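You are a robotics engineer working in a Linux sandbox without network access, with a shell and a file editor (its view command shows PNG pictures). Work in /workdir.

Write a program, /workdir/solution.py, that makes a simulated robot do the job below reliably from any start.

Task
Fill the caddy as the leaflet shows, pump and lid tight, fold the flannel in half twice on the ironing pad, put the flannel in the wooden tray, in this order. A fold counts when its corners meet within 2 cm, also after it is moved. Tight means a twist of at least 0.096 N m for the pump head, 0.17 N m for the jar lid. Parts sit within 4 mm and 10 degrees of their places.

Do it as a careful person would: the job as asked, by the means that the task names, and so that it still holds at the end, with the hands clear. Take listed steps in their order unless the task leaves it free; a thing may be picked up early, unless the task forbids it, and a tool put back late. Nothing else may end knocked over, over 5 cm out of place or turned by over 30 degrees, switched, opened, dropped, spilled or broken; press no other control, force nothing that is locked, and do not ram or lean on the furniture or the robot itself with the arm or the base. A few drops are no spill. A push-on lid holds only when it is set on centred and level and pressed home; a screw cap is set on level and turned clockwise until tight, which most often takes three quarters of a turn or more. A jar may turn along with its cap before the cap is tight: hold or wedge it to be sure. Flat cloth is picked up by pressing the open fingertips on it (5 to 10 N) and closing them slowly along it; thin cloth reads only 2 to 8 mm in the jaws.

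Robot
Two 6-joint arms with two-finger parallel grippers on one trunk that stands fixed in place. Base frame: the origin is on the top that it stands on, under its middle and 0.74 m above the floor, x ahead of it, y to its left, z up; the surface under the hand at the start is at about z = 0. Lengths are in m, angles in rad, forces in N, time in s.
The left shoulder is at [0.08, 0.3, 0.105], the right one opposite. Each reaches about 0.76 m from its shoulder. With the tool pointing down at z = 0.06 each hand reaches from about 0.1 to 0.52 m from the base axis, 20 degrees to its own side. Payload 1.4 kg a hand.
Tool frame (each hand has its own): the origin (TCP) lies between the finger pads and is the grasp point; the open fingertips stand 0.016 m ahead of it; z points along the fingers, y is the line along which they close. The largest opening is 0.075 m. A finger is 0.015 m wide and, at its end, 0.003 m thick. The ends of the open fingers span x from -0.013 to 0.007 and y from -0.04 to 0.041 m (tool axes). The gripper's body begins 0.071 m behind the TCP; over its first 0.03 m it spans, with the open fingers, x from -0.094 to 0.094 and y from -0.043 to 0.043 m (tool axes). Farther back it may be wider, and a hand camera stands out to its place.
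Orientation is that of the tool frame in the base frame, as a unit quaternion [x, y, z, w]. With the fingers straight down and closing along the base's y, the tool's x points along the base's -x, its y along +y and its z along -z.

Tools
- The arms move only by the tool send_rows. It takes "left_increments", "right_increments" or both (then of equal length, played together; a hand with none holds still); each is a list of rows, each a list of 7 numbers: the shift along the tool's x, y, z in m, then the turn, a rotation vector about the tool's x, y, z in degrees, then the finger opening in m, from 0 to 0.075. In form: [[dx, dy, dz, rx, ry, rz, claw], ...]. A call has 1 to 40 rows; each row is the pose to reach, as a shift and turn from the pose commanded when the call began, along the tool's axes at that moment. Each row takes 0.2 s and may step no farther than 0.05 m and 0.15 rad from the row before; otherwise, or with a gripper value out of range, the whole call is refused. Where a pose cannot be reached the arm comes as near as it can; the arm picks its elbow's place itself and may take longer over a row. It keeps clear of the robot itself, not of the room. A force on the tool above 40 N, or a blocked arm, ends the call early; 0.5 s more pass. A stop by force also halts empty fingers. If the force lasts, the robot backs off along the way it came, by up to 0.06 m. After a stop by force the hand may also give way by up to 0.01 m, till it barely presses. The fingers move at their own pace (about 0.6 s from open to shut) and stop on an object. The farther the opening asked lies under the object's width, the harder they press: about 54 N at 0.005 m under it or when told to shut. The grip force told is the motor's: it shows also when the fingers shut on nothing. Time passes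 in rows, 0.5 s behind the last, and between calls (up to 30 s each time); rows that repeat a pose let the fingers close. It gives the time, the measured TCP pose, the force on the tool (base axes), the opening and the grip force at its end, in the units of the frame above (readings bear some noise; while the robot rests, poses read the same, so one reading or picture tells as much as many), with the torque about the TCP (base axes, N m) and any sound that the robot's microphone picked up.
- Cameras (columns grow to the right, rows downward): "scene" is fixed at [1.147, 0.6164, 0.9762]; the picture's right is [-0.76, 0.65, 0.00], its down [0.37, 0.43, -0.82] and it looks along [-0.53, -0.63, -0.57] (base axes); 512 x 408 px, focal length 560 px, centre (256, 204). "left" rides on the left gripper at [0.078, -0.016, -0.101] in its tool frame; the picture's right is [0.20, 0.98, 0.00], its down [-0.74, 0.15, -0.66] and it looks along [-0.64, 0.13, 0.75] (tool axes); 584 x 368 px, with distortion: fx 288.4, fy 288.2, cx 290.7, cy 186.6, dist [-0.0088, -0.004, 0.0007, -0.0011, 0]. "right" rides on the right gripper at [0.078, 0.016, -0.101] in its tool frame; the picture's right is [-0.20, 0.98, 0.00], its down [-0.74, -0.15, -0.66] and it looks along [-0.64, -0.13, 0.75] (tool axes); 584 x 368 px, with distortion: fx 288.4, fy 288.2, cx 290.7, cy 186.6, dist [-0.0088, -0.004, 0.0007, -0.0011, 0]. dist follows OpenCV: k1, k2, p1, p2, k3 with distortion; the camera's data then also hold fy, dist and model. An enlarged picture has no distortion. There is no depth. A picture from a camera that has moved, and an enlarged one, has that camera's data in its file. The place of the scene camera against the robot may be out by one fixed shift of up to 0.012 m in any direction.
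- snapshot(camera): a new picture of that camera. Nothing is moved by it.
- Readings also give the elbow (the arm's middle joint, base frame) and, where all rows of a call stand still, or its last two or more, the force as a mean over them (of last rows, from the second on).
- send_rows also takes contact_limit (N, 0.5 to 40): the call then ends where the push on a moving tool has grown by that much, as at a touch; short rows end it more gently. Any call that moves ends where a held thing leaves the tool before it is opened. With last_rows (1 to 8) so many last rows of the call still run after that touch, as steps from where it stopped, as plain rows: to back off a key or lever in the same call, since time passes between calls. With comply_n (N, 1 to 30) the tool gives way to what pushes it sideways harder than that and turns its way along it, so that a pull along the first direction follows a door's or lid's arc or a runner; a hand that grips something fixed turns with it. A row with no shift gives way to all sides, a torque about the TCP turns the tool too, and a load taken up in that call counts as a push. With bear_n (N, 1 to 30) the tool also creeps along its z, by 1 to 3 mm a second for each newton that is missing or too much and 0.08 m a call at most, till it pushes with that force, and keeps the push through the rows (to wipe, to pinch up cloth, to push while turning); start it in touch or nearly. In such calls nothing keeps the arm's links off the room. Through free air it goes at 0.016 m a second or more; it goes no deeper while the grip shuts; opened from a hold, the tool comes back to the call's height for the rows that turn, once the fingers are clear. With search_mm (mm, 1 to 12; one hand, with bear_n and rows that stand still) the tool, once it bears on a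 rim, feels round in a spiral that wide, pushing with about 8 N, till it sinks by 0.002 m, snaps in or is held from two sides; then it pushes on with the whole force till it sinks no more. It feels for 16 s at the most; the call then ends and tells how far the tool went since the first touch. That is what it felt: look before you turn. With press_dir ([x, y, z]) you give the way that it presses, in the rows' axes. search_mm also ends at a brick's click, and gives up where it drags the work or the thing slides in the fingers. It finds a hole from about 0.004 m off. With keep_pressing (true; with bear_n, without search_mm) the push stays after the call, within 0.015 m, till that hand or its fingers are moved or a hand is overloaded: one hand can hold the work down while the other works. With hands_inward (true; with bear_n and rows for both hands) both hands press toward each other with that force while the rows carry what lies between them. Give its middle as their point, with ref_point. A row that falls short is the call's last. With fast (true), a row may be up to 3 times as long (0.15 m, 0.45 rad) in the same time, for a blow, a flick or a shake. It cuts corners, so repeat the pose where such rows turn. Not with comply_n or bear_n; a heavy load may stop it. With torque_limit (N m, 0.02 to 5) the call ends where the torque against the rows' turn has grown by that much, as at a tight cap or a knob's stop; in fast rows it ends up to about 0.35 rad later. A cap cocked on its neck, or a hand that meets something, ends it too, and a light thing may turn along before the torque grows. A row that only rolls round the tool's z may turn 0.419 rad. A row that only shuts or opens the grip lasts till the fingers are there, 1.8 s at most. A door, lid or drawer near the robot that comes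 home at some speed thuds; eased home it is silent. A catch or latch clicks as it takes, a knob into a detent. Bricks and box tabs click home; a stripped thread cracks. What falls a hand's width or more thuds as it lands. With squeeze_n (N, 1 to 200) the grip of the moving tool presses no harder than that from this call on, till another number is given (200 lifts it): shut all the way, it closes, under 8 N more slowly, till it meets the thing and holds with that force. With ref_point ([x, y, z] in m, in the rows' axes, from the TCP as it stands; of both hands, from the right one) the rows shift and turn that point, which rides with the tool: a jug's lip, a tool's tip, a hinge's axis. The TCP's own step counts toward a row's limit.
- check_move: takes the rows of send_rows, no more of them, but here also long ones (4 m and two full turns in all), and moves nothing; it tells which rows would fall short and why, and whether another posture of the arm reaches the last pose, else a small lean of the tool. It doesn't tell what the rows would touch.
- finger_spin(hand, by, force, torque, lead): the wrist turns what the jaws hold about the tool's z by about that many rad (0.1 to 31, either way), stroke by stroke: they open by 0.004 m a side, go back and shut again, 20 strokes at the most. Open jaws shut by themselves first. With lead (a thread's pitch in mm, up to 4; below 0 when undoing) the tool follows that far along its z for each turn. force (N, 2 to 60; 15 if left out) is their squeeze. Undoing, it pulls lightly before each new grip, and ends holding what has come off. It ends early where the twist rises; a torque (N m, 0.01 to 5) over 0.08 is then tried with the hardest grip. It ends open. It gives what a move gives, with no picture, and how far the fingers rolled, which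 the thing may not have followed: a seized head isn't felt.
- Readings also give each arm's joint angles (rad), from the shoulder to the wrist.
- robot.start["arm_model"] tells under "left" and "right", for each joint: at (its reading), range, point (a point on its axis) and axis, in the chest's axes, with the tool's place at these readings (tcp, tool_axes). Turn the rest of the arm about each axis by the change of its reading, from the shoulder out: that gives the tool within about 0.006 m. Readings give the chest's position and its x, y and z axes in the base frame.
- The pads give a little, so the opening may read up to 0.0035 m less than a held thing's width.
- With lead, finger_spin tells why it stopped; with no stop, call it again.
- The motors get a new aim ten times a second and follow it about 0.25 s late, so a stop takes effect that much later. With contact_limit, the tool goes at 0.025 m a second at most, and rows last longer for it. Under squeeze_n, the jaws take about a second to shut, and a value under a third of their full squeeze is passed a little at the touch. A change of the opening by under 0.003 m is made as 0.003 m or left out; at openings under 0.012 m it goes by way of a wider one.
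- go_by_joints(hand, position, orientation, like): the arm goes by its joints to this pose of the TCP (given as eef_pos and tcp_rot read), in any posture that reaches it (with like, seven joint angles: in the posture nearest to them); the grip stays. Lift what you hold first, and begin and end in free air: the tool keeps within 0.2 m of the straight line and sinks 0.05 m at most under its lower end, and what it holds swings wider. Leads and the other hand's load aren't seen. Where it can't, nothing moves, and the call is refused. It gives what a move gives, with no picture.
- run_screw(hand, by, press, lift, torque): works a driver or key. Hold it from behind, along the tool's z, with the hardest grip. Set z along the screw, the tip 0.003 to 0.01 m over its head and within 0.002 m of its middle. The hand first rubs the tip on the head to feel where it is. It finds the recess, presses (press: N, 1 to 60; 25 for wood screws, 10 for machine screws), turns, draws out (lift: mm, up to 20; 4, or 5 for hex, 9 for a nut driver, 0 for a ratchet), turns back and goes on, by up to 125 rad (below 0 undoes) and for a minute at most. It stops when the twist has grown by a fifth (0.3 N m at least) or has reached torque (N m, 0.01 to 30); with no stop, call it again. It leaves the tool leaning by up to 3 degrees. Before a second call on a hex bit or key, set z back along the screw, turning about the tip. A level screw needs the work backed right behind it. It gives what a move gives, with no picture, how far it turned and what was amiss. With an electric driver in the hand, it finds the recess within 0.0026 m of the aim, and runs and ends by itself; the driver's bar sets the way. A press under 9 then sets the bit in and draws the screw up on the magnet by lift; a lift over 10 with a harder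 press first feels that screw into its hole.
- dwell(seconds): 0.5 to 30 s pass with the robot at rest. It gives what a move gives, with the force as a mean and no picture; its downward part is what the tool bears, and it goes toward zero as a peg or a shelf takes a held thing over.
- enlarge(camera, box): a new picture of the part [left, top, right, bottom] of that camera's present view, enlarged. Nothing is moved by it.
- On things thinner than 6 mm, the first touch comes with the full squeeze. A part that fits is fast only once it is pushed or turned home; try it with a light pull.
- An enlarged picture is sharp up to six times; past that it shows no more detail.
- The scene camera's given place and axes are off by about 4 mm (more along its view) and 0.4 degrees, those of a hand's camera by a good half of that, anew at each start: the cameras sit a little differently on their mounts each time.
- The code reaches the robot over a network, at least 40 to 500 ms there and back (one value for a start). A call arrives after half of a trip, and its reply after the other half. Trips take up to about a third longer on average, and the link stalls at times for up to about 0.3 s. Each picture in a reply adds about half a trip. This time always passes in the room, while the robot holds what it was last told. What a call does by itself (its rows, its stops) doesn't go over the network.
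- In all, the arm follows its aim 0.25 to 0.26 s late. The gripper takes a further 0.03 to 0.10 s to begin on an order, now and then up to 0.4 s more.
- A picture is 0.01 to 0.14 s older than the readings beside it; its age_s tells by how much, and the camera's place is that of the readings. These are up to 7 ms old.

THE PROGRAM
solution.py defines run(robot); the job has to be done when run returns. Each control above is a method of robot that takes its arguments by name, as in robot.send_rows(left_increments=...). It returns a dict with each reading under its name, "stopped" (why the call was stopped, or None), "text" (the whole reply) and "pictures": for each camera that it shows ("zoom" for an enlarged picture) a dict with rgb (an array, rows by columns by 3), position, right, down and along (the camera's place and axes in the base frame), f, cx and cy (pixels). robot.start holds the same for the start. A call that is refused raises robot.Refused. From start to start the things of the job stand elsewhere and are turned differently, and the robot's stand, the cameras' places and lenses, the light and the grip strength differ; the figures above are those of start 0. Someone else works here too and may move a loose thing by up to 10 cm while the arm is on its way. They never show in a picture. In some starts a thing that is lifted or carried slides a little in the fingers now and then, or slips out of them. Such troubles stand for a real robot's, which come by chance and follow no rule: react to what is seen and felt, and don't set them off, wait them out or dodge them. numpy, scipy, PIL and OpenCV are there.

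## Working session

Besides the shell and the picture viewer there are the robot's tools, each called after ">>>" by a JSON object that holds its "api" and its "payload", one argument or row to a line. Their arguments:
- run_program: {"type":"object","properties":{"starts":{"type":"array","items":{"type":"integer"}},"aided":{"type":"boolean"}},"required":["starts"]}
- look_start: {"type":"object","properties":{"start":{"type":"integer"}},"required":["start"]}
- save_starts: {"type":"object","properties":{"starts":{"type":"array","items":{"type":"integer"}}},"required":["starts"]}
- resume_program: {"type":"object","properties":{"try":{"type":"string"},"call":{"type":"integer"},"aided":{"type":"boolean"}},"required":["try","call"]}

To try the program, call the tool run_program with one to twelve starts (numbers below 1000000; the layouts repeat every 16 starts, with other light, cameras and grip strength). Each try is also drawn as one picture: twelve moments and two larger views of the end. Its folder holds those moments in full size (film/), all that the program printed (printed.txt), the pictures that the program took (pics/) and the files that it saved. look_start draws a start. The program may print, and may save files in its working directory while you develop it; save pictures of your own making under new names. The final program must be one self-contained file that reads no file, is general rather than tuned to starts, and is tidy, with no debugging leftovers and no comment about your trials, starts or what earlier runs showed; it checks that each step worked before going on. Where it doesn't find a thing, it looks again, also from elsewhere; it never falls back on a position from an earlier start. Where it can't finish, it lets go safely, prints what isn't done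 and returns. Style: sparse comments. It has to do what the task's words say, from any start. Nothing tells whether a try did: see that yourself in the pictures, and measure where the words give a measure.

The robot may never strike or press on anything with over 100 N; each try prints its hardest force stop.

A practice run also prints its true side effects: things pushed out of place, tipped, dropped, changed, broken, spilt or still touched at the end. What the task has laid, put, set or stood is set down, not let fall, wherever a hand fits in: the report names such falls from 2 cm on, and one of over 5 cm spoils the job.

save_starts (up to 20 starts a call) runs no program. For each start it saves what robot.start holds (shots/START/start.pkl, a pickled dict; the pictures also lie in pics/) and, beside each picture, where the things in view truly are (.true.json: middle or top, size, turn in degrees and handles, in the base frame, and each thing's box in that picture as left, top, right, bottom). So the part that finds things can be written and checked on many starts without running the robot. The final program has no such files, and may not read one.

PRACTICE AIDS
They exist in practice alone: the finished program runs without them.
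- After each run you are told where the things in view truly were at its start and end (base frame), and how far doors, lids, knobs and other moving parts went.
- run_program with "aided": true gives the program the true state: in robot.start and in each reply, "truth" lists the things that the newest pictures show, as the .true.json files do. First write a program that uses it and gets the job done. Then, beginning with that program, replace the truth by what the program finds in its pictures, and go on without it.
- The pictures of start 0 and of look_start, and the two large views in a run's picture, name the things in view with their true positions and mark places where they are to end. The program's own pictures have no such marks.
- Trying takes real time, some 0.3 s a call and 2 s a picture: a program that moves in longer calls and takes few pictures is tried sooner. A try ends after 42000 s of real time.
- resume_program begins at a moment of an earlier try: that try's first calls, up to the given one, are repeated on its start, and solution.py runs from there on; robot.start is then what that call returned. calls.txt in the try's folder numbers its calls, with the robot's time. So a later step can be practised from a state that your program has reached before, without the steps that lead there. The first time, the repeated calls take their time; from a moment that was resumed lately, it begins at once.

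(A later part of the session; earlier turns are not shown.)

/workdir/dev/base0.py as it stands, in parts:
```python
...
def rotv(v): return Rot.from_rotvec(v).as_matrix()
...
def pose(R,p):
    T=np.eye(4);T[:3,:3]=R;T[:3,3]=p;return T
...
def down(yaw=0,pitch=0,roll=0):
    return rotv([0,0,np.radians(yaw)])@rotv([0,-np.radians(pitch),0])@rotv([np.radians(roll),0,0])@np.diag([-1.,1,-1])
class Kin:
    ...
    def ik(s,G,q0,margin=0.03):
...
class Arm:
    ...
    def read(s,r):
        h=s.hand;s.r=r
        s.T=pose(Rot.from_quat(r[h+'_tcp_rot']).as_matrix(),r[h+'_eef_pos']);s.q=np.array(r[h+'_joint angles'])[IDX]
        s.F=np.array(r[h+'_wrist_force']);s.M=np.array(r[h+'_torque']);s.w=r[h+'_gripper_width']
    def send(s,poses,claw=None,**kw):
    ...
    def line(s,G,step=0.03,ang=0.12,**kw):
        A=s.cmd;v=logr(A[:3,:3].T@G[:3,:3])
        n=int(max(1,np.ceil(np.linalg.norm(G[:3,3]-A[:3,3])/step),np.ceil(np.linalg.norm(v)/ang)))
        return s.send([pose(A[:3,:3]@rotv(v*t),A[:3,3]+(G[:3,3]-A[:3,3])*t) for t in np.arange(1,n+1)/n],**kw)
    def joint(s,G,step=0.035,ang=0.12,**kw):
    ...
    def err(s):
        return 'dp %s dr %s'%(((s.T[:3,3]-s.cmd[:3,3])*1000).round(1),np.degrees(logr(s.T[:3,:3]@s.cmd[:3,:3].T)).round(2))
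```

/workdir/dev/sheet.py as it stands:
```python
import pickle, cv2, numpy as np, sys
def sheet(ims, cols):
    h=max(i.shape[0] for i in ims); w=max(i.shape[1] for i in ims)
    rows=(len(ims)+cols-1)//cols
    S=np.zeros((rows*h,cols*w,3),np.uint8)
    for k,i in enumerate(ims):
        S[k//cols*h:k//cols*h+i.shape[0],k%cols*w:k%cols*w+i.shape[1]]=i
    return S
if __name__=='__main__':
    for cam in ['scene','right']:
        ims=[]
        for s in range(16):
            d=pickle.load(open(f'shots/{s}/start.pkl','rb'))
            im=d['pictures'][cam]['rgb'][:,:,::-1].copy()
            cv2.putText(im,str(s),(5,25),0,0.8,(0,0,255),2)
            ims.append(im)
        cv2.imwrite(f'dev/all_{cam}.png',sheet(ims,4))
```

>>> {"api": "run_program", "payload": {
  "starts": [3],
  "aided": true
}}

```text
start 3: the program ran to its end; ended at 7 s after 10 calls; force stops 0; side effects: none; picture: runs/003_start3/film.png
truly, at the start (base frame, m): dispenser bottle middle [0.351, -0.719, 0.049], turned 86.0 degrees; hand cream jar middle [0.326, -0.539, 0.021], turned 94.0 degrees; tealight holder middle [0.42, -0.645, 0.017], turned 90.0 degrees; red tealight middle [0.42, -0.585, 0.008], turned 90.0 degrees; amber glass shade middle [0.429, -0.517, 0.028], turned 86.0 degrees; soap dish middle [0.497, -0.669, 0.008], turned 178.0 degrees; slatted soap rest middle [0.345, -0.467, 0.008], turned 88.0 degrees; honey soap middle [0.505, -0.552, 0.011], turned 168.0 degrees; pump head middle [0.342, -0.618, 0.051], turned 81.0 degrees; jar lid middle [0.448, -0.753, 0.007], turned 89.0 degrees; flannel middle [0.293, -0.262, 0.025], its own corners [[0.444, -0.402, 0.026], [0.434, -0.121, 0.027], [0.15, -0.127, 0.025], [0.16, -0.408, 0.025]],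 100% lying open; ironing pad top [0.294, -0.263, 0.022], turned 90.0 degrees; wooden tray top [0.255, 0.064, 0.005], turned 81.0 degrees; bamboo caddy middle [0.23, -0.615, 0.009], turned 90.0 degrees; pump block middle [0.336, -0.617, 0.027], turned 81.0 degrees; caddy leaflet middle [-0.015, -0.64, 0.133], turned 81.0 degrees
truly, at the end (base frame, m): dispenser bottle middle [0.351, -0.719, 0.049], turned 86.0 degrees; hand cream jar middle [0.326, -0.539, 0.021], turned 94.0 degrees; tealight holder middle [0.42, -0.645, 0.017], turned 90.0 degrees; red tealight middle [0.42, -0.585, 0.008], turned 90.0 degrees; amber glass shade middle [0.429, -0.517, 0.028], turned 86.0 degrees; soap dish middle [0.497, -0.669, 0.008], turned 178.0 degrees; slatted soap rest middle [0.345, -0.467, 0.008], turned 88.0 degrees; honey soap middle [0.505, -0.552, 0.011], turned 168.0 degrees; pump head middle [0.342, -0.618, 0.051], turned 81.0 degrees; jar lid middle [0.448, -0.753, 0.007], turned 89.0 degrees; flannel middle [0.293, -0.262, 0.025], its own corners [[0.444, -0.402, 0.026], [0.434, -0.121, 0.027], [0.15, -0.127, 0.025], [0.16, -0.408, 0.025]], 100% lying open; ironing pad top [0.294, -0.263, 0.022], turned 90.0 degrees; wooden tray top [0.255, 0.064, 0.005], turned 81.0 degrees; ironing pad middle [0.294, -0.263, 0.011], turned 90.0 degrees; wooden tray middle [0.255, 0.064, 0.015], turned 81.0 degrees
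dp [-0.2 -0.7 -0.3] dr [-0.    0.11 -0.23]
dp [-0.9 -1.1 -2.7] dr [ 0.65  0.63 -0.06]
dp [-2.5  0.2  1.8] dr [0.3  0.25 0.08]
3.14 times; it has an f, cx and cy of its own {'position': array([ 0.953 , -1.0561,  0.602 ]), 'right': array([0.6714, 0.7411, 0.    ]), 'down': array([ 0.3692, -0.3345, -0.8671]), 'along': array([-0.6425,  0.5822, -0.4982]), 'f': 1410.7, 'cx': 243.4, 'cy': -34.5, 'age_s': 0.049, 'rgb': (408, 512, 3)}
[{'name': 'dispenser bottle', 'centre': [0.351, -0.719, 0.049], 'size': [0.05, 0.05, 0.098], 'yaw': 86.0, 'tilt': 0, 'foot_top_z': [0.0, 0.098]}, {'name': 'hand cream jar', 'centre': [0.326, -0.539, 0.021], 'size': [0.05, 0.05, 0.042], 'yaw': 94.0, 'tilt': 0, 'foot_top_z': [0.0, 0.042]}]
```

```bash
cd /workdir; ls runs/003_start3/pics; cat runs/003_start3/calls.txt; cat > dev/sh.py <<'E'
import sys,glob,cv2,os
sys.path.insert(0,'dev')
from sheet import sheet
cols=int(sys.argv[1]); sc=float(sys.argv[2]); fs=sys.argv[3:]
ims=[]
for f in fs:
    im=cv2.imread(f); im=cv2.resize(im,None,fx=sc,fy=sc,interpolation=cv2.INTER_CUBIC if sc>1 else cv2.INTER_AREA)
    cv2.putText(im,os.path.basename(f)[:-4],(3,14),0,0.5,(0,0,255),1);ims.append(im)
cv2.imwrite('dev/v.png',sheet(ims,cols))
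E
python3 dev/sh.py 3 1.3 runs/003_start3/pics/*zoom*.png
```

```text
000_left.json
000_left.png
000_right.json
000_right.png
000_scene.json
000_scene.png
005_zoom.json
005_zoom.png
006_zoom.json
006_zoom.png
007_zoom.json
007_zoom.png
008_zoom.json
008_zoom.png
009_zoom.json
009_zoom.png
010_zoom.json
010_zoom.png
011_zoom.json
011_zoom.png
1 1.0 s send_rows
2 2.8 s send_rows
3 6.1 s send_rows
4 6.2 s enlarge
5 6.4 s enlarge
6 6.5 s enlarge
7 6.7 s enlarge
8 6.9 s enlarge
9 7.0 s enlarge
10 7.2 s enlarge
```

View /workdir/dev/v.png

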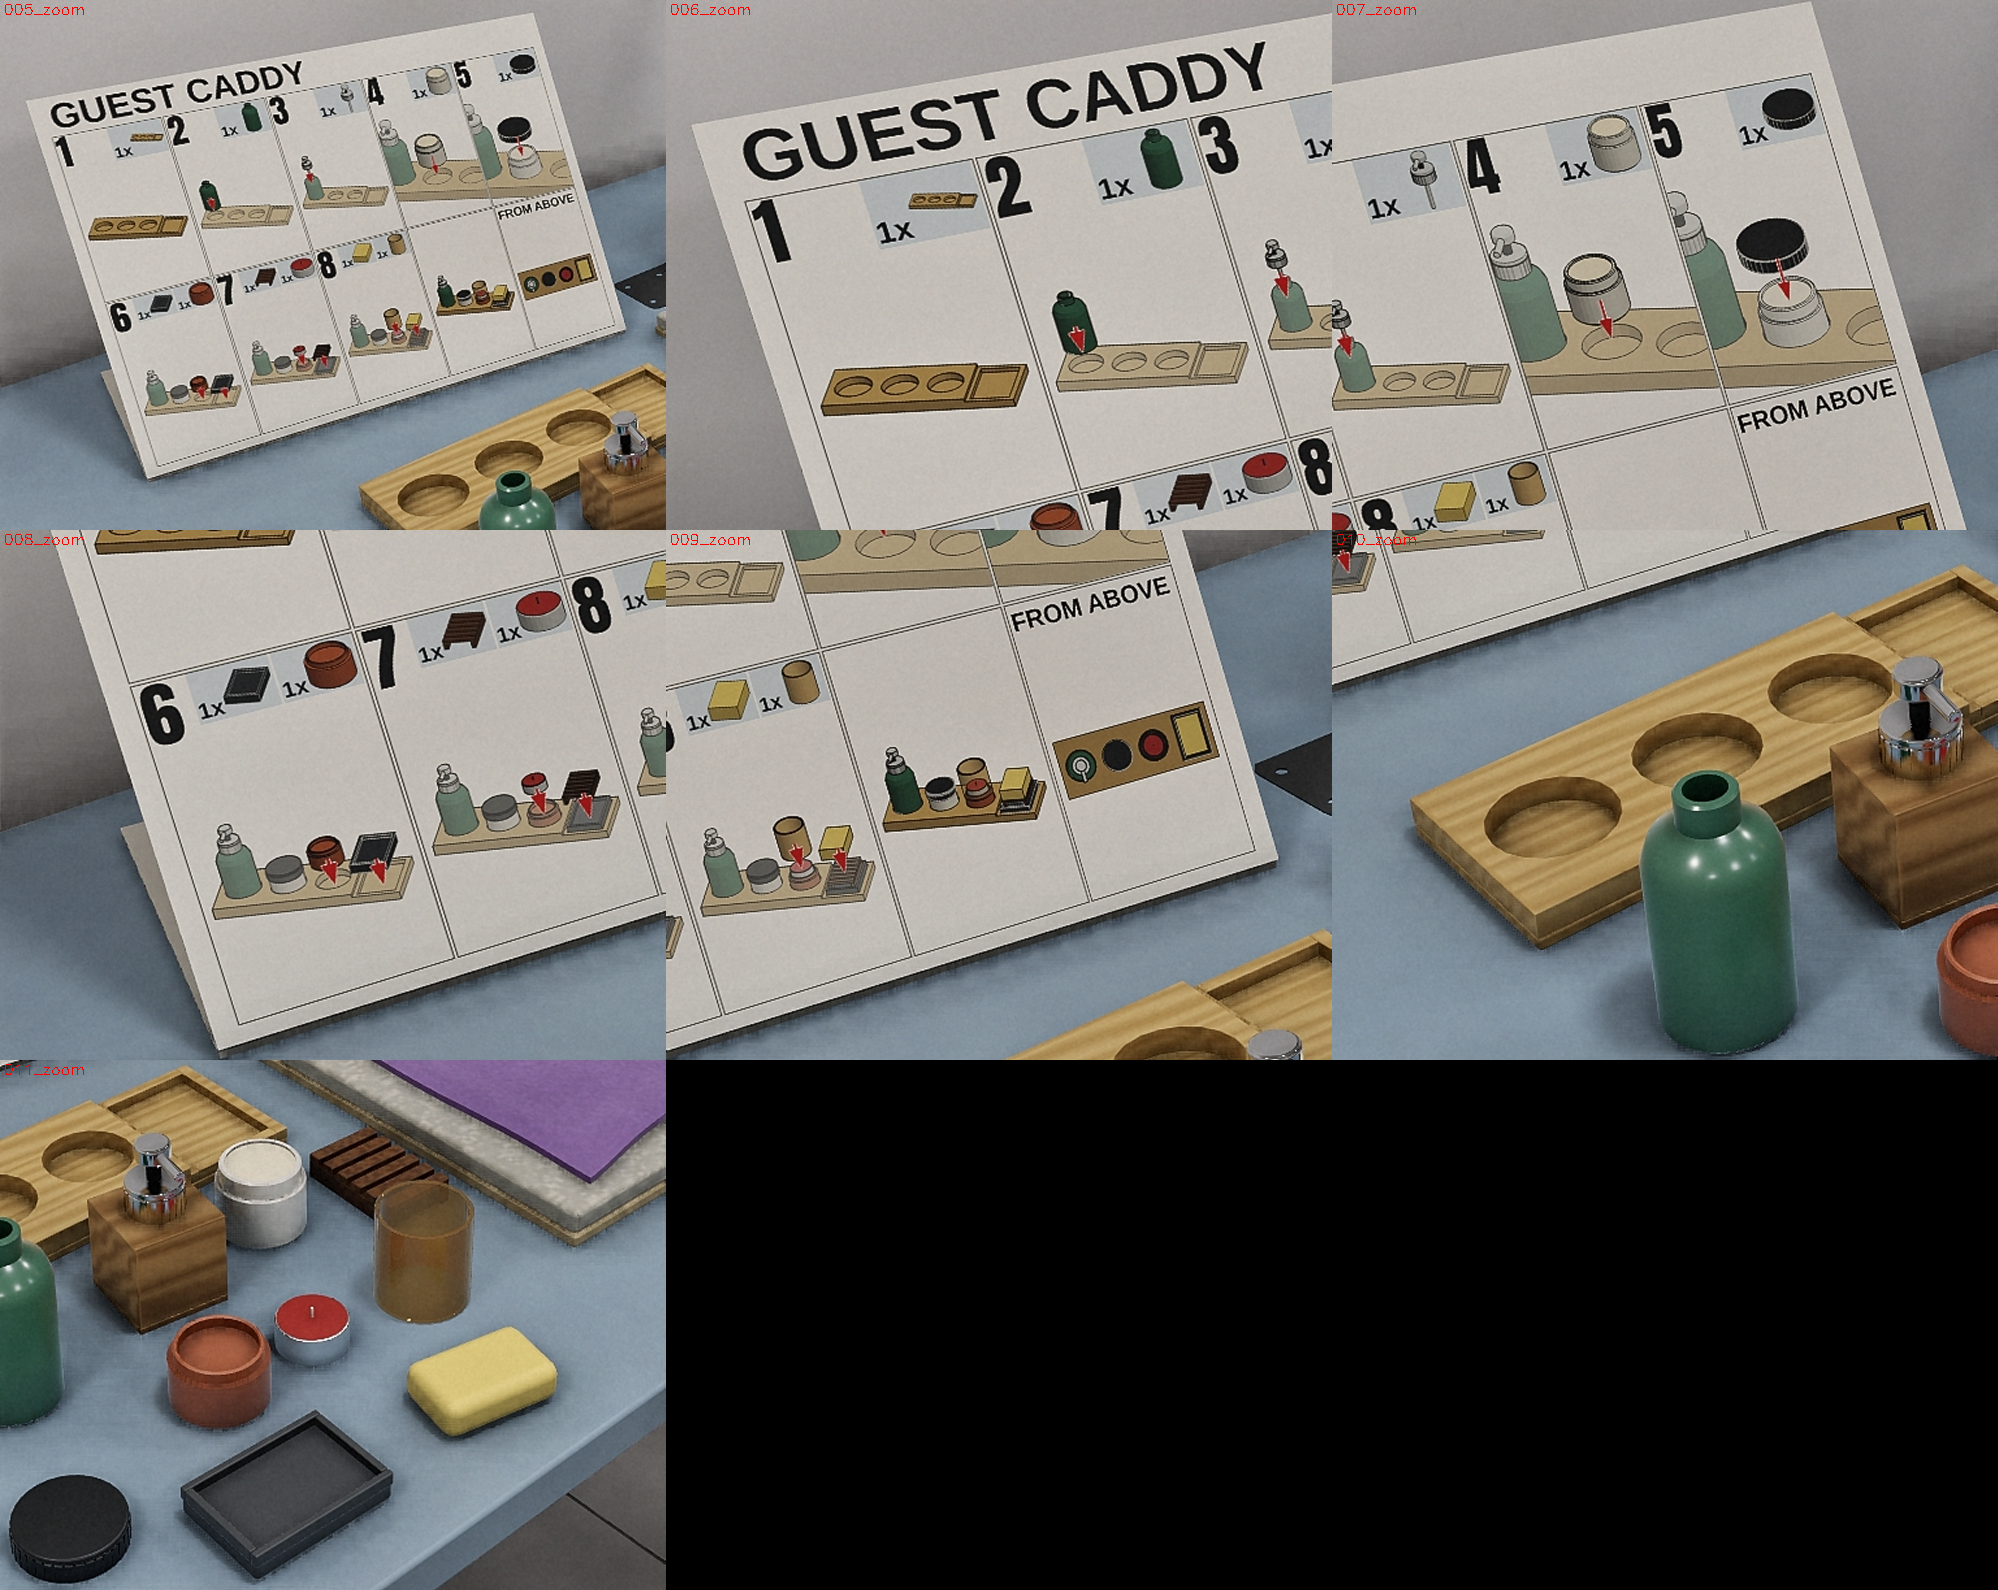

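```bash
cd /workdir; cat > dev/e2.py <<'E'
def proj(p,X):
    d=np.asarray(X)-p['position'];z=d@p['along']
    return np.array([p['cx']+p['f']*(d@p['right'])/z,p['cy']+p['f']*(d@p['down'])/z]),z
def run(robot):
    a=Arm(robot,'right');sc=robot.start['pictures']['scene']
    D=[]
    def zoom(X,w):
        (u,v),z=proj(sc,X);h=w/2*sc['f']/z
        r=robot.enlarge(camera='scene',box=[u-h,v-h*0.797,u+h,v+h*0.797]);D.append(dict(kind='scene',pic=r['pictures']['zoom'],T=a.T.copy(),q=a.q.copy(),w=a.w))
    a.line(pose(down(0,0),[0.19,-0.62,0.15]))
    a.joint(pose(down(-30,20),[0.28,-0.55,0.22]))
    for yaw,pit,p in [(-60,10,[0.24,-0.62,0.15]),(-30,5,[0.25,-0.60,0.14]),(0,5,[0.27,-0.58,0.14]),(20,10,[0.28,-0.55,0.16]),(-90,10,[0.23,-0.6,0.15]),(-120,10,[0.22,-0.6,0.14]),(-60,25,[0.2,-0.55,0.25]),(-45,20,[0.3,-0.55,0.22]),
                      (-45,10,[0.3,-0.55,0.16]),(-45,25,[0.4,-0.65,0.16]),(-70,25,[0.33,-0.72,0.17]),(-20,20,[0.44,-0.52,0.16]),(-45,35,[0.44,-0.70,0.14]),(-45,35,[0.36,-0.62,0.3])]:
        G=pose(down(yaw,pit),p)
        if a.kin.ik(G,a.q) is None:
            az=np.arctan2(p[1]+0.3,p[0]-0.06)
            G=pose(rotv(np.radians(pit)*np.array([np.sin(az),-np.cos(az),0]))@down(yaw),p)
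        if a.joint(G) is None: continue
        r=robot.snapshot(camera='right');a.read(r) if 'right_eef_pos' in r else None
        print(yaw,pit,p,a.err(),a.q,a.F)
        D.append(dict(kind='right',pic=r['pictures']['right'],T=a.T.copy(),q=a.q.copy(),w=a.w,cmd=a.cmd.copy()))
    print(r['text'],r.keys())
    for yaw in (-42,48,3):
        a.joint(pose(down(yaw,0),[0.33,-0.27,0.10]));print(a.err(),a.q)
        zoom(a.T[:3,3]+[-0.0,0,0.07],0.3)
    a.send([a.cmd]*4,claw=0.0)
    zoom(a.T[:3,3]+[-0.0,0,0.03],0.16)
    r=robot.snapshot(camera='right')
    for X,w in [([0.23,-0.68,0.01],0.16),([0.23,-0.53,0.01],0.16),([0.345,-0.467,0.01],0.13),([0.336,-0.617,0.05],0.14)]: zoom(X,w)
    pickle.dump(D,open('data.pkl','wb'))
E
cat dev/base0.py dev/e2.py > solution.py
```

```text
(no output)
```

>>> {"api": "run_program", "payload": {
  "starts": [3]
}}

```text
start 3: the program ran to its end; ended at 42 s after 41 calls; force stops 0; side effects: none; picture: runs/004_start3/film.png
truly, at the start (base frame, m): dispenser bottle middle [0.351, -0.719, 0.049], turned 86.0 degrees; hand cream jar middle [0.326, -0.539, 0.021], turned 94.0 degrees; tealight holder middle [0.42, -0.645, 0.017], turned 90.0 degrees; red tealight middle [0.42, -0.585, 0.008], turned 90.0 degrees; amber glass shade middle [0.429, -0.517, 0.028], turned 86.0 degrees; soap dish middle [0.497, -0.669, 0.008], turned 178.0 degrees; slatted soap rest middle [0.345, -0.467, 0.008], turned 88.0 degrees; honey soap middle [0.505, -0.552, 0.011], turned 168.0 degrees; pump head middle [0.342, -0.618, 0.051], turned 81.0 degrees; jar lid middle [0.448, -0.753, 0.007], turned 89.0 degrees; flannel middle [0.293, -0.262, 0.025], its own corners [[0.444, -0.402, 0.026], [0.434, -0.121, 0.027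], [0.15, -0.127, 0.025], [0.16, -0.408, 0.025]], 100% lying open; ironing pad top [0.294, -0.263, 0.022], turned 90.0 degrees; wooden tray top [0.255, 0.064, 0.005], turned 81.0 degrees; bamboo caddy middle [0.23, -0.615, 0.009], turned 90.0 degrees; pump block middle [0.336, -0.617, 0.027], turned 81.0 degrees; caddy leaflet middle [-0.015, -0.64, 0.133], turned 81.0 degrees
truly, at the end (base frame, m): dispenser bottle middle [0.351, -0.719, 0.049], turned 86.0 degrees; hand cream jar middle [0.326, -0.539, 0.021], turned 94.0 degrees; tealight holder middle [0.42, -0.645, 0.017], turned 90.0 degrees; red tealight middle [0.42, -0.585, 0.008], turned 90.0 degrees; amber glass shade middle [0.429, -0.517, 0.028], turned 86.0 degrees; soap dish middle [0.497, -0.669, 0.008], turned 178.0 degrees; slatted soap rest middle [0.345, -0.467, 0.008], turned 88.0 degrees; honey soap middle [0.505, -0.552, 0.011], turned 168.0 degrees; pump head middle [0.342, -0.618, 0.051], turned 81.0 degrees; jar lid middle [0.448, -0.753, 0.007], turned 89.0 degrees; flannel middle [0.293, -0.262, 0.025], its own corners [[0.444, -0.402, 0.026], [0.434, -0.121, 0.027], [0.15, -0.127, 0.025], [0.16, -0.408, 0.025]], 100% lying open; ironing pad top [0.294, -0.263, 0.022], turned 90.0 degrees; wooden tray top [0.255, 0.064, 0.005], turned 81.0 degrees; ironing pad middle [0.294, -0.263, 0.011], turned 90.0 degrees; wooden tray middle [0.255, 0.064, 0.015], turned 81.0 degrees; pump block middle [0.336, -0.617, 0.027], turned 81.0 degrees
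-60 10 [0.24, -0.62, 0.15] dp [ 0.6  0.5 -0.6] dr [ 0.02 -0.06  0.29] [-1.056  0.389  1.244  1.332  1.566 -0.014] [-2.4  2.7 -2.1]
-30 5 [0.25, -0.6, 0.14] dp [-0.3 -1.7  2.6] dr [-0.58 -0.55 -0.2 ] [-0.974  0.408  1.246  1.396  1.531 -0.445] [-1.1  1.4 -1. ]
0 5 [0.27, -0.58, 0.14] dp [ 0.5 -1.1 -0.7] dr [ 0.13  0.41 -0.34] [-0.864  0.375  1.311  1.405  1.508 -0.857] [ 2.9 -4.6  2.3]
20 10 [0.28, -0.55, 0.16] dp [-0.6 -2.4 -0.3] dr [ 0.04 -0.   -0.58] [-0.815  0.253  1.381  1.435  1.412 -1.15 ] [ 1.8 -1.6  0.2]
-90 10 [0.23, -0.6, 0.15] dp [0.8 1.5 0.8] dr [ 0.1  -0.11  0.58] [-1.072  0.291  1.37   1.326  1.651  0.483] [-1.1  1.9 -1.2]
-120 10 [0.22, -0.6, 0.14] dp [ 2.6 -1.7 -1.3] dr [ 0.27 -0.02  0.48] [-1.112  0.281  1.431  1.333  1.712  0.967] [ 1.1 -2.3  1. ]
-60 25 [0.2, -0.55, 0.25] dp [-0.4 -1.7 -0.4] dr [ 0.39  0.05 -0.34] [-1.066 -0.058  1.384  1.388  1.564 -0.01 ] [ 1.  -3.3  3.2]
-45 20 [0.3, -0.55, 0.22] dp [-2.7  2.3  1.3] dr [ 0.24  0.08 -0.1 ] [-0.81   0.194  1.218  1.384  1.562 -0.021] [-1.6  1.5 -2. ]
-45 10 [0.3, -0.55, 0.16] dp [-0.9 -0.1  3.3] dr [-0.03 -0.17  0.02] [-0.808  0.307  1.3    1.356  1.566 -0.021] [ 2.7 -3.2  3.5]
-45 25 [0.4, -0.65, 0.16] dp [-1.  -0.6  1.7] dr [0.11 0.07 0.07] [-0.803  0.709  0.724  1.274  1.562 -0.017] [ 4.3 -6.3  4.2]
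-70 25 [0.33, -0.72, 0.17] dp [-1.3  0.1  0.2] dr [0.04 0.2  0.41] [-1.021  0.857  0.419  1.431  1.562  0.195] [-3.9  6.9 -3.1]
-20 20 [0.44, -0.52, 0.16] dp [ 0.2 -1.2 -0.9] dr [ 0.34  0.17 -0.29] [-0.534  0.557  0.969  1.279  1.506 -0.169] [ 7.4 -3.6  3.4]
-45 35 [0.44, -0.7, 0.14] dp [-0.2  3.2  1.5] dr [0.27 0.05 0.47] [-0.812  0.785  0.733  1.016  1.548 -0.028] [ 2.8 -3.9  1.5]
no ik [ 0.36 -0.62  0.3 ]
taken dict_keys(['stopped', 'text', 'taken', 'pictures'])
dp [2.4 1.1 0.1] dr [ 0.21 -0.08 -0.2 ] [0.003 0.127 1.789 1.223 1.567 0.74 ]
dp [ 0.2 -0.5  0.8] dr [ 0.1   0.05 -0.2 ] [ 0.202  0.133  1.778  1.229  1.569 -0.63 ]
dp [-0.8  0.1  0.3] dr [ 0.35 -0.11  0.44] [0.101 0.164 1.744 1.23  1.566 0.042]
```

```bash
cd /workdir; ls runs/004_start3; python3 dev/sh.py 3 1 $(ls runs/004_start3/pics/*right.png | tail -n +2); cp dev/v.png dev/v1.png;  python3 dev/sh.py 3 1.3 runs/004_start3/pics/*zoom*.png
```

```text
calls.txt
data.pkl
film
film.png
pics
printed.txt
solution.py
```

View /workdir/dev/v1.png

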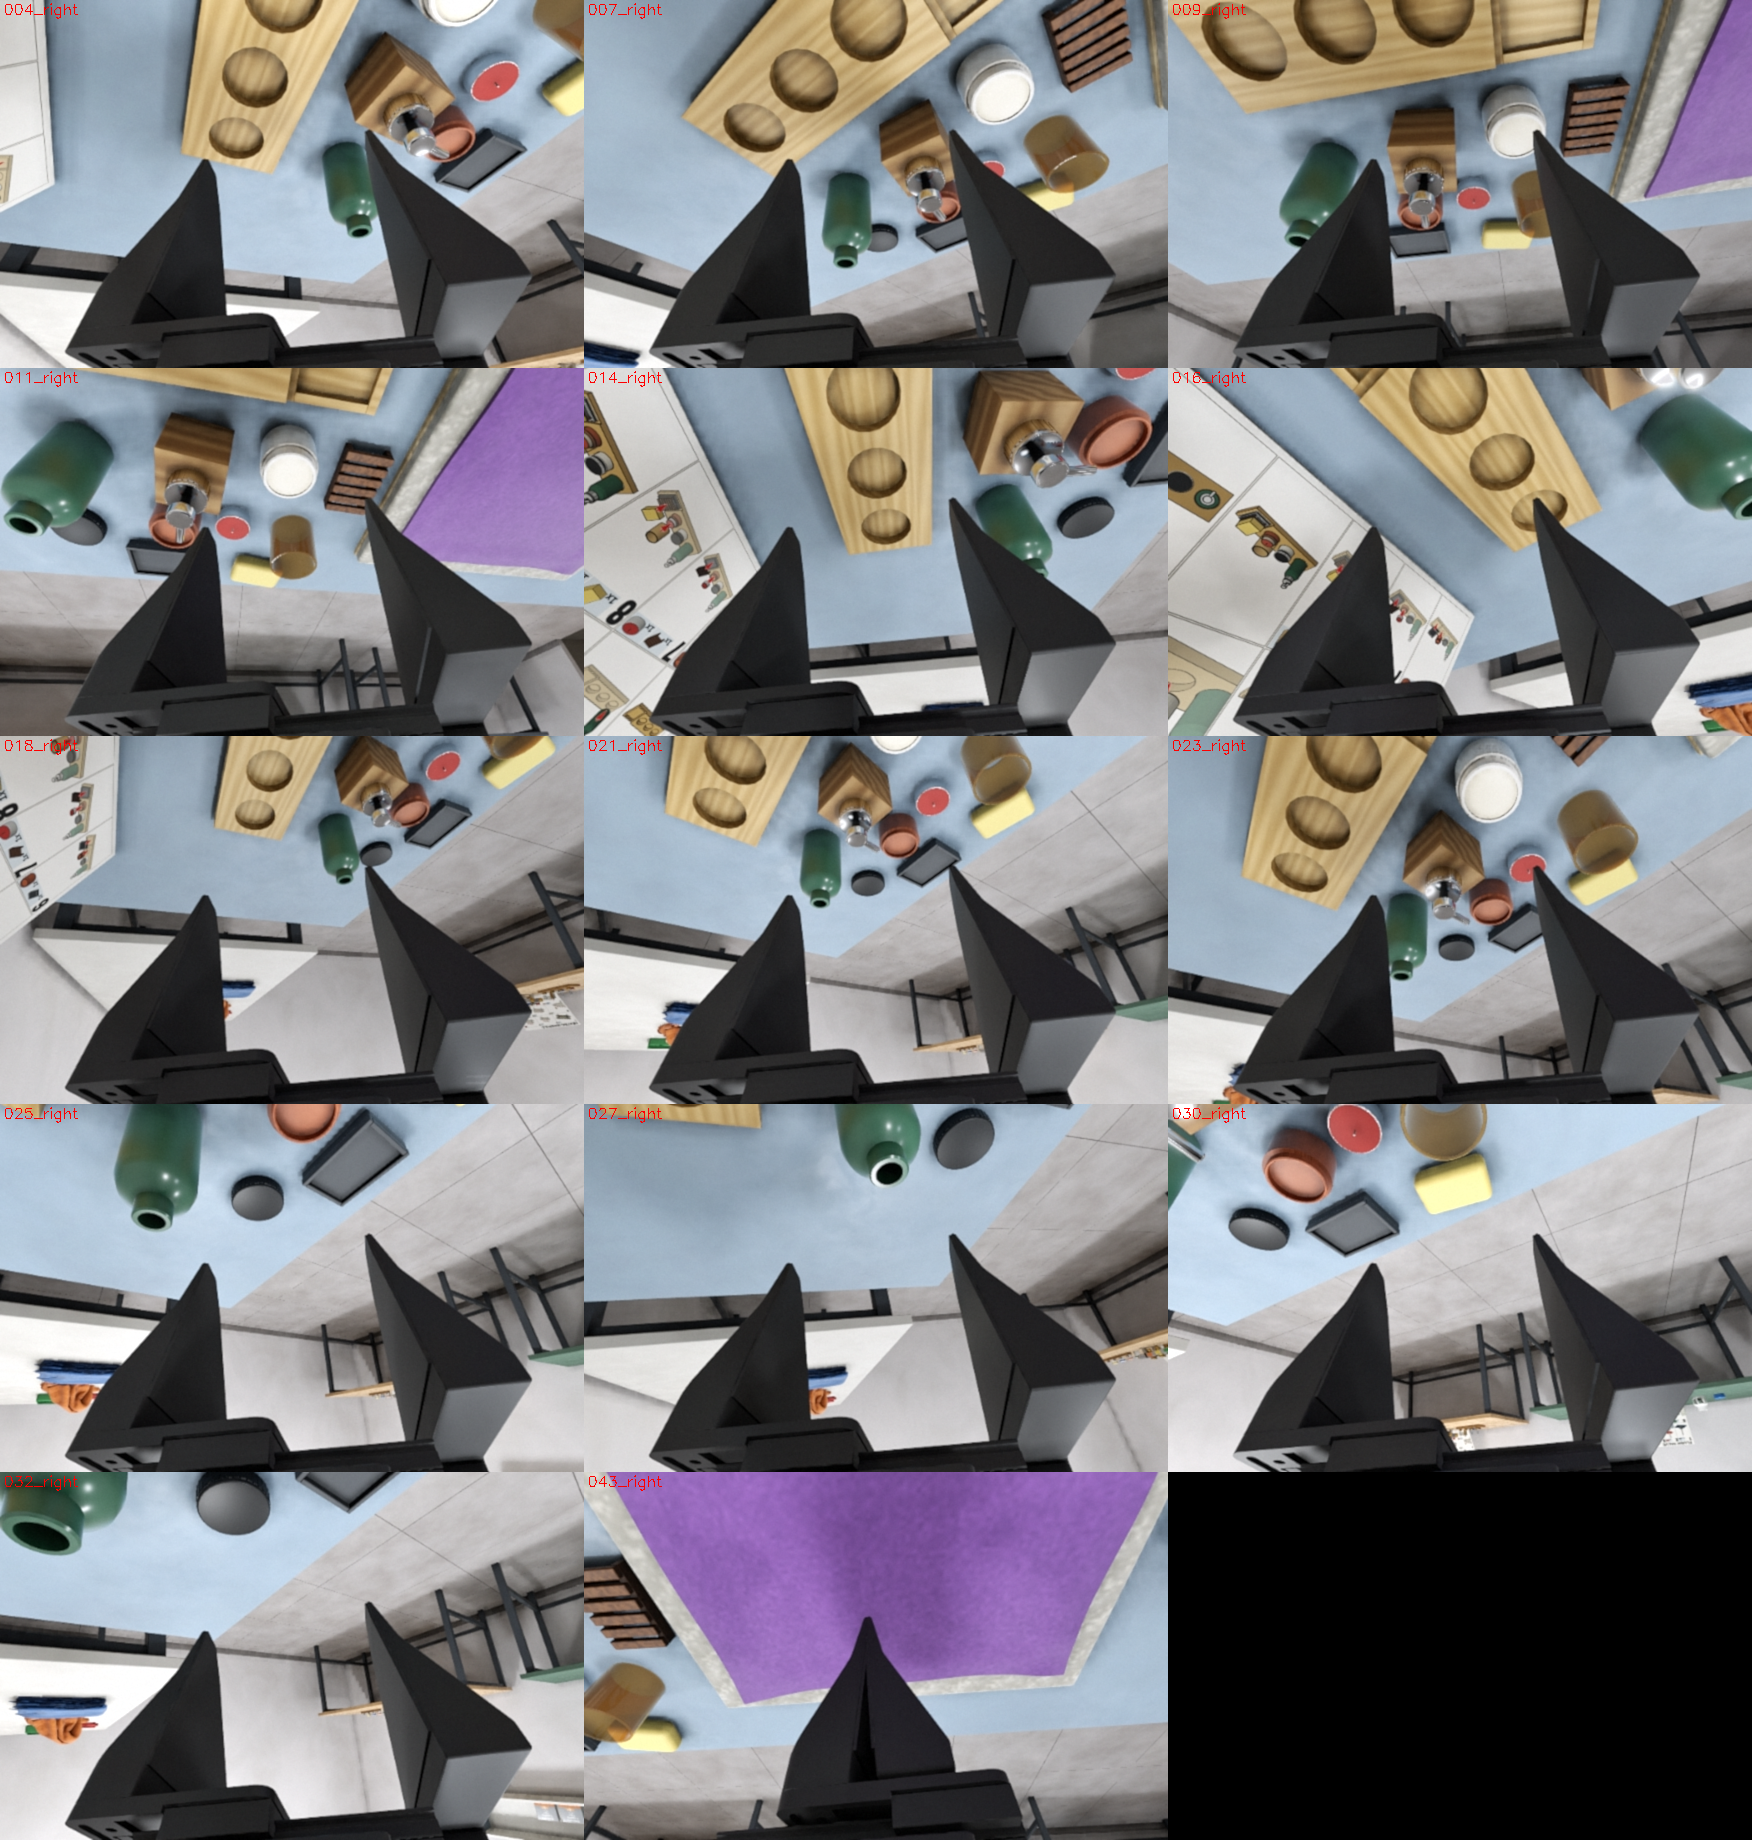

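View /workdir/dev/v.png

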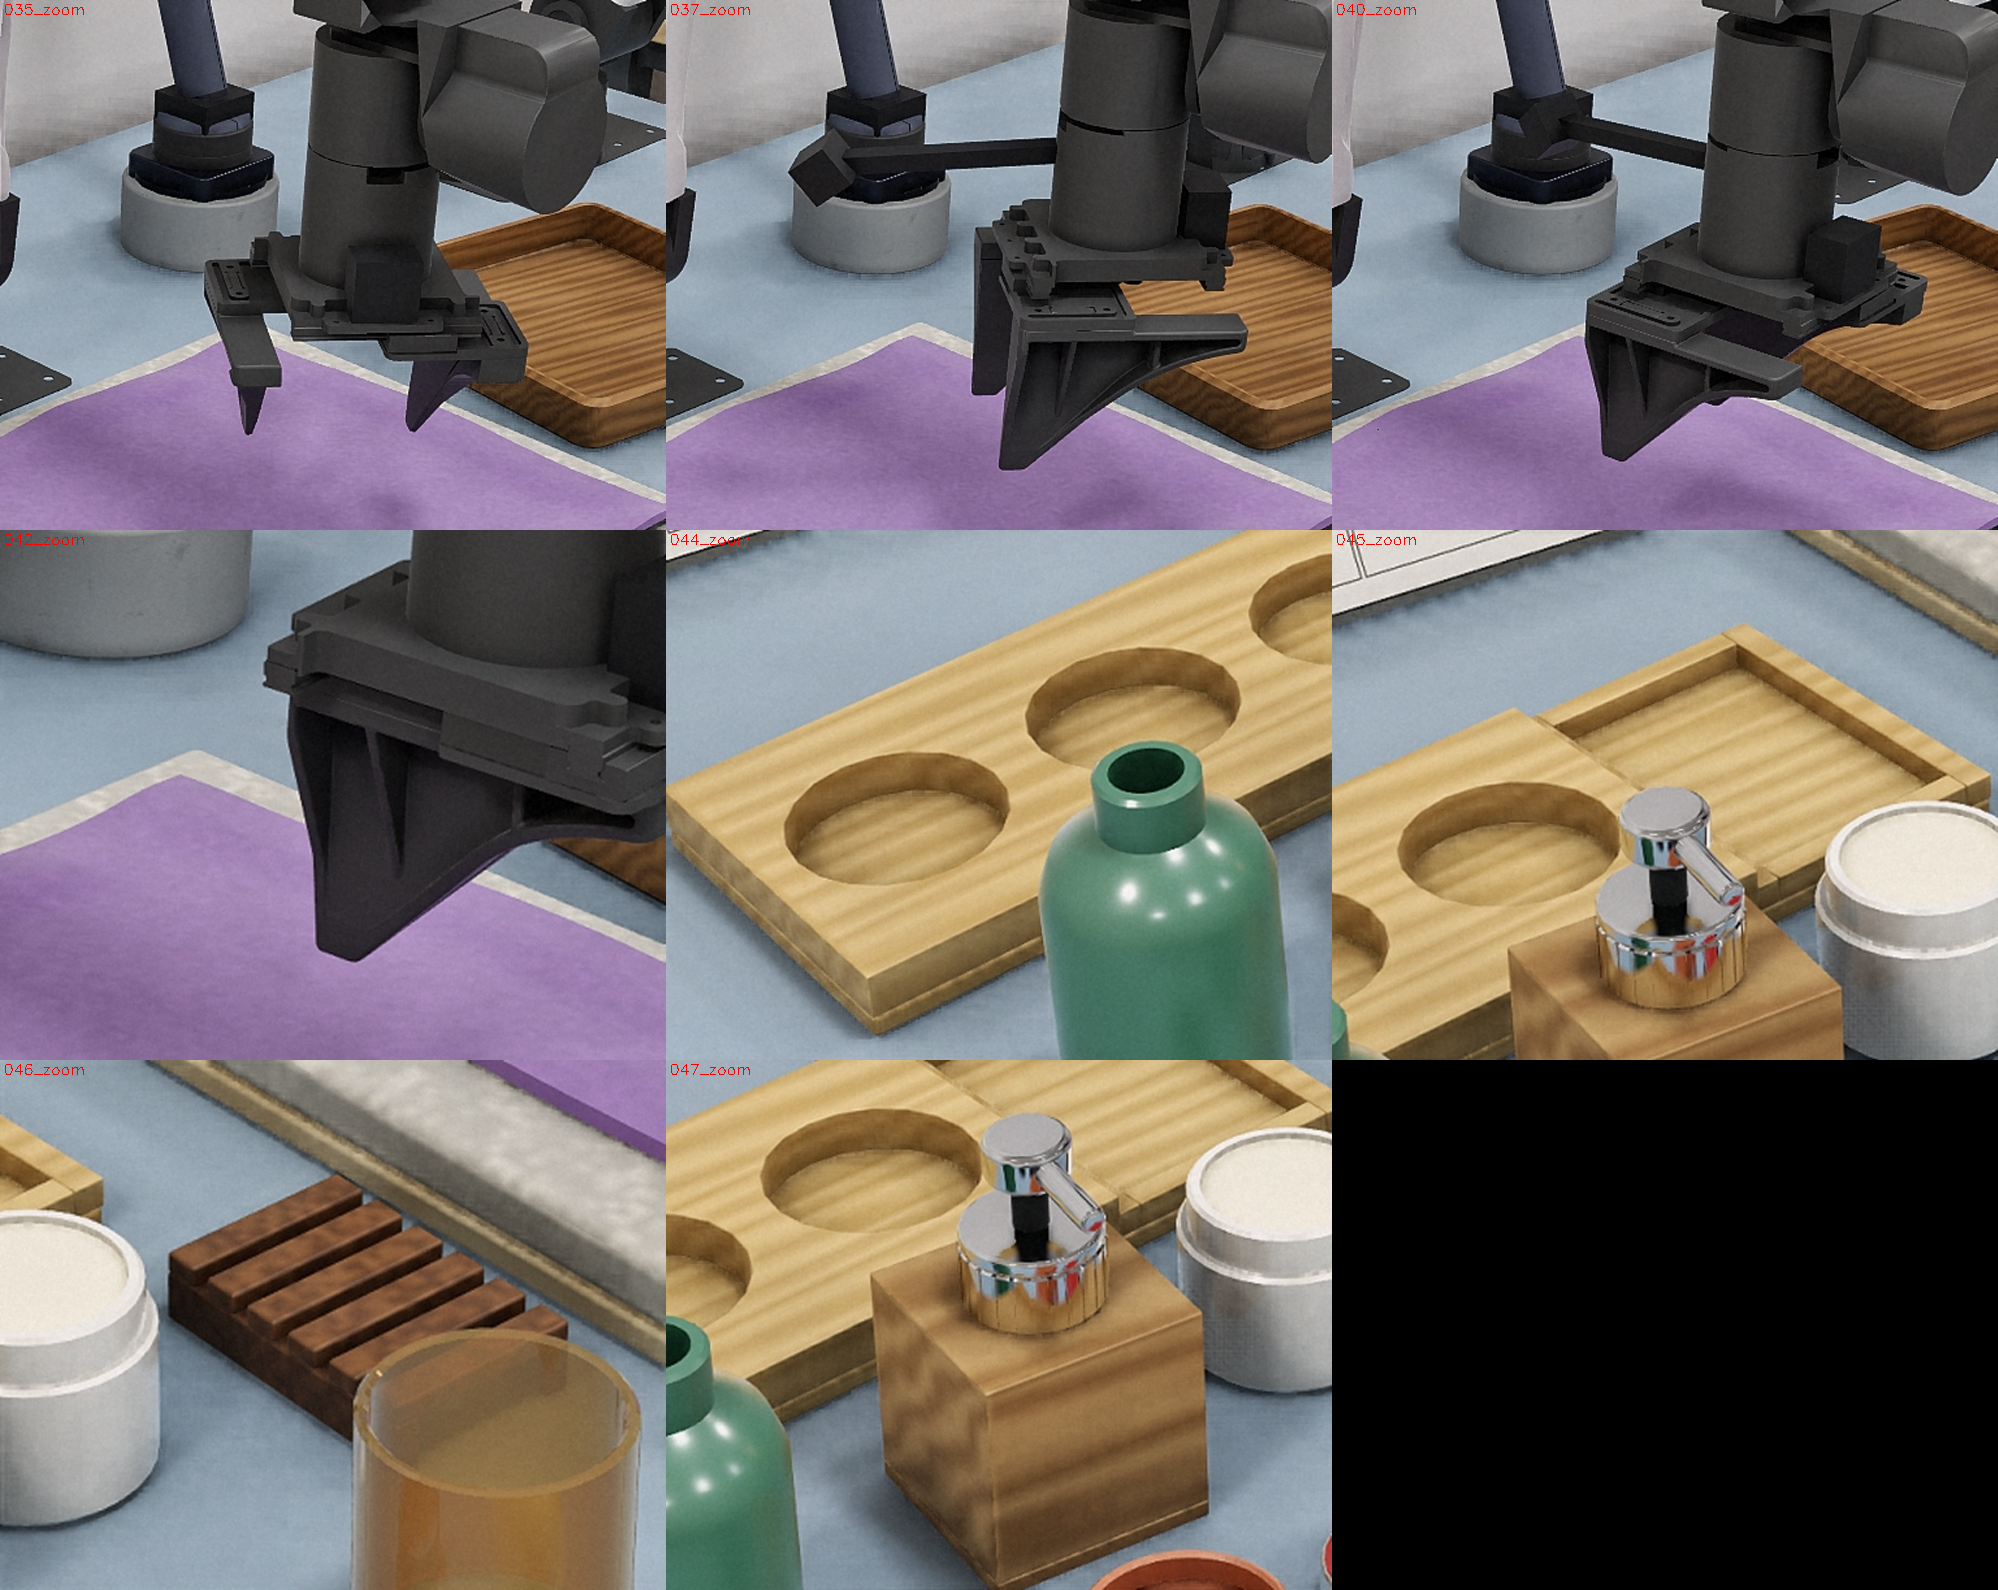

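```bash
cd /workdir; cat > dev/meas.py <<'E'
import sys; sys.path.insert(0,'dev')
from base0 import *
import json
def camR(p): 
    R=np.c_[p['right'],p['down'],p['along']]; return Rot.from_matrix(R).as_matrix()
def load(path):
    p=json.load(open(path+'.json'));p['rgb']=cv2.imread(path+'.png')[:,:,::-1].copy();return p
def grid(path,box,sc,out):
    im=cv2.imread(path+'.png')[box[1]:box[3],box[0]:box[2]]
    im=cv2.resize(im,None,fx=sc,fy=sc,interpolation=cv2.INTER_CUBIC)
    im=(255*(im/255.)**0.7).astype(np.uint8)
    for x in range((box[0]+19)//20*20,box[2],20):
        X=int((x-box[0])*sc); cv2.line(im,(X,0),(X,8),(0,0,255),1);cv2.putText(im,str(x),(X-10,20),0,0.35,(0,0,255),1)
        for y in range((box[1]+19)//20*20,box[3],20): cv2.circle(im,(X,int((y-box[1])*sc)),1,(0,0,255),-1)
    for y in range((box[1]+19)//20*20,box[3],20):
        Y=int((y-box[1])*sc); cv2.putText(im,str(y),(0,Y+4),0,0.35,(0,0,255),1)
    cv2.imwrite(out,im)
E
python3 -c "
import sys; sys.path.insert(0,'dev')
from meas import *
grid('runs/004_start3/pics/045_zoom',(0,0,512,408),3,'dev/v.png')
grid('runs/004_start3/pics/044_zoom',(0,0,512,408),3,'dev/v1.png')
"
```

```text
(no output)
```

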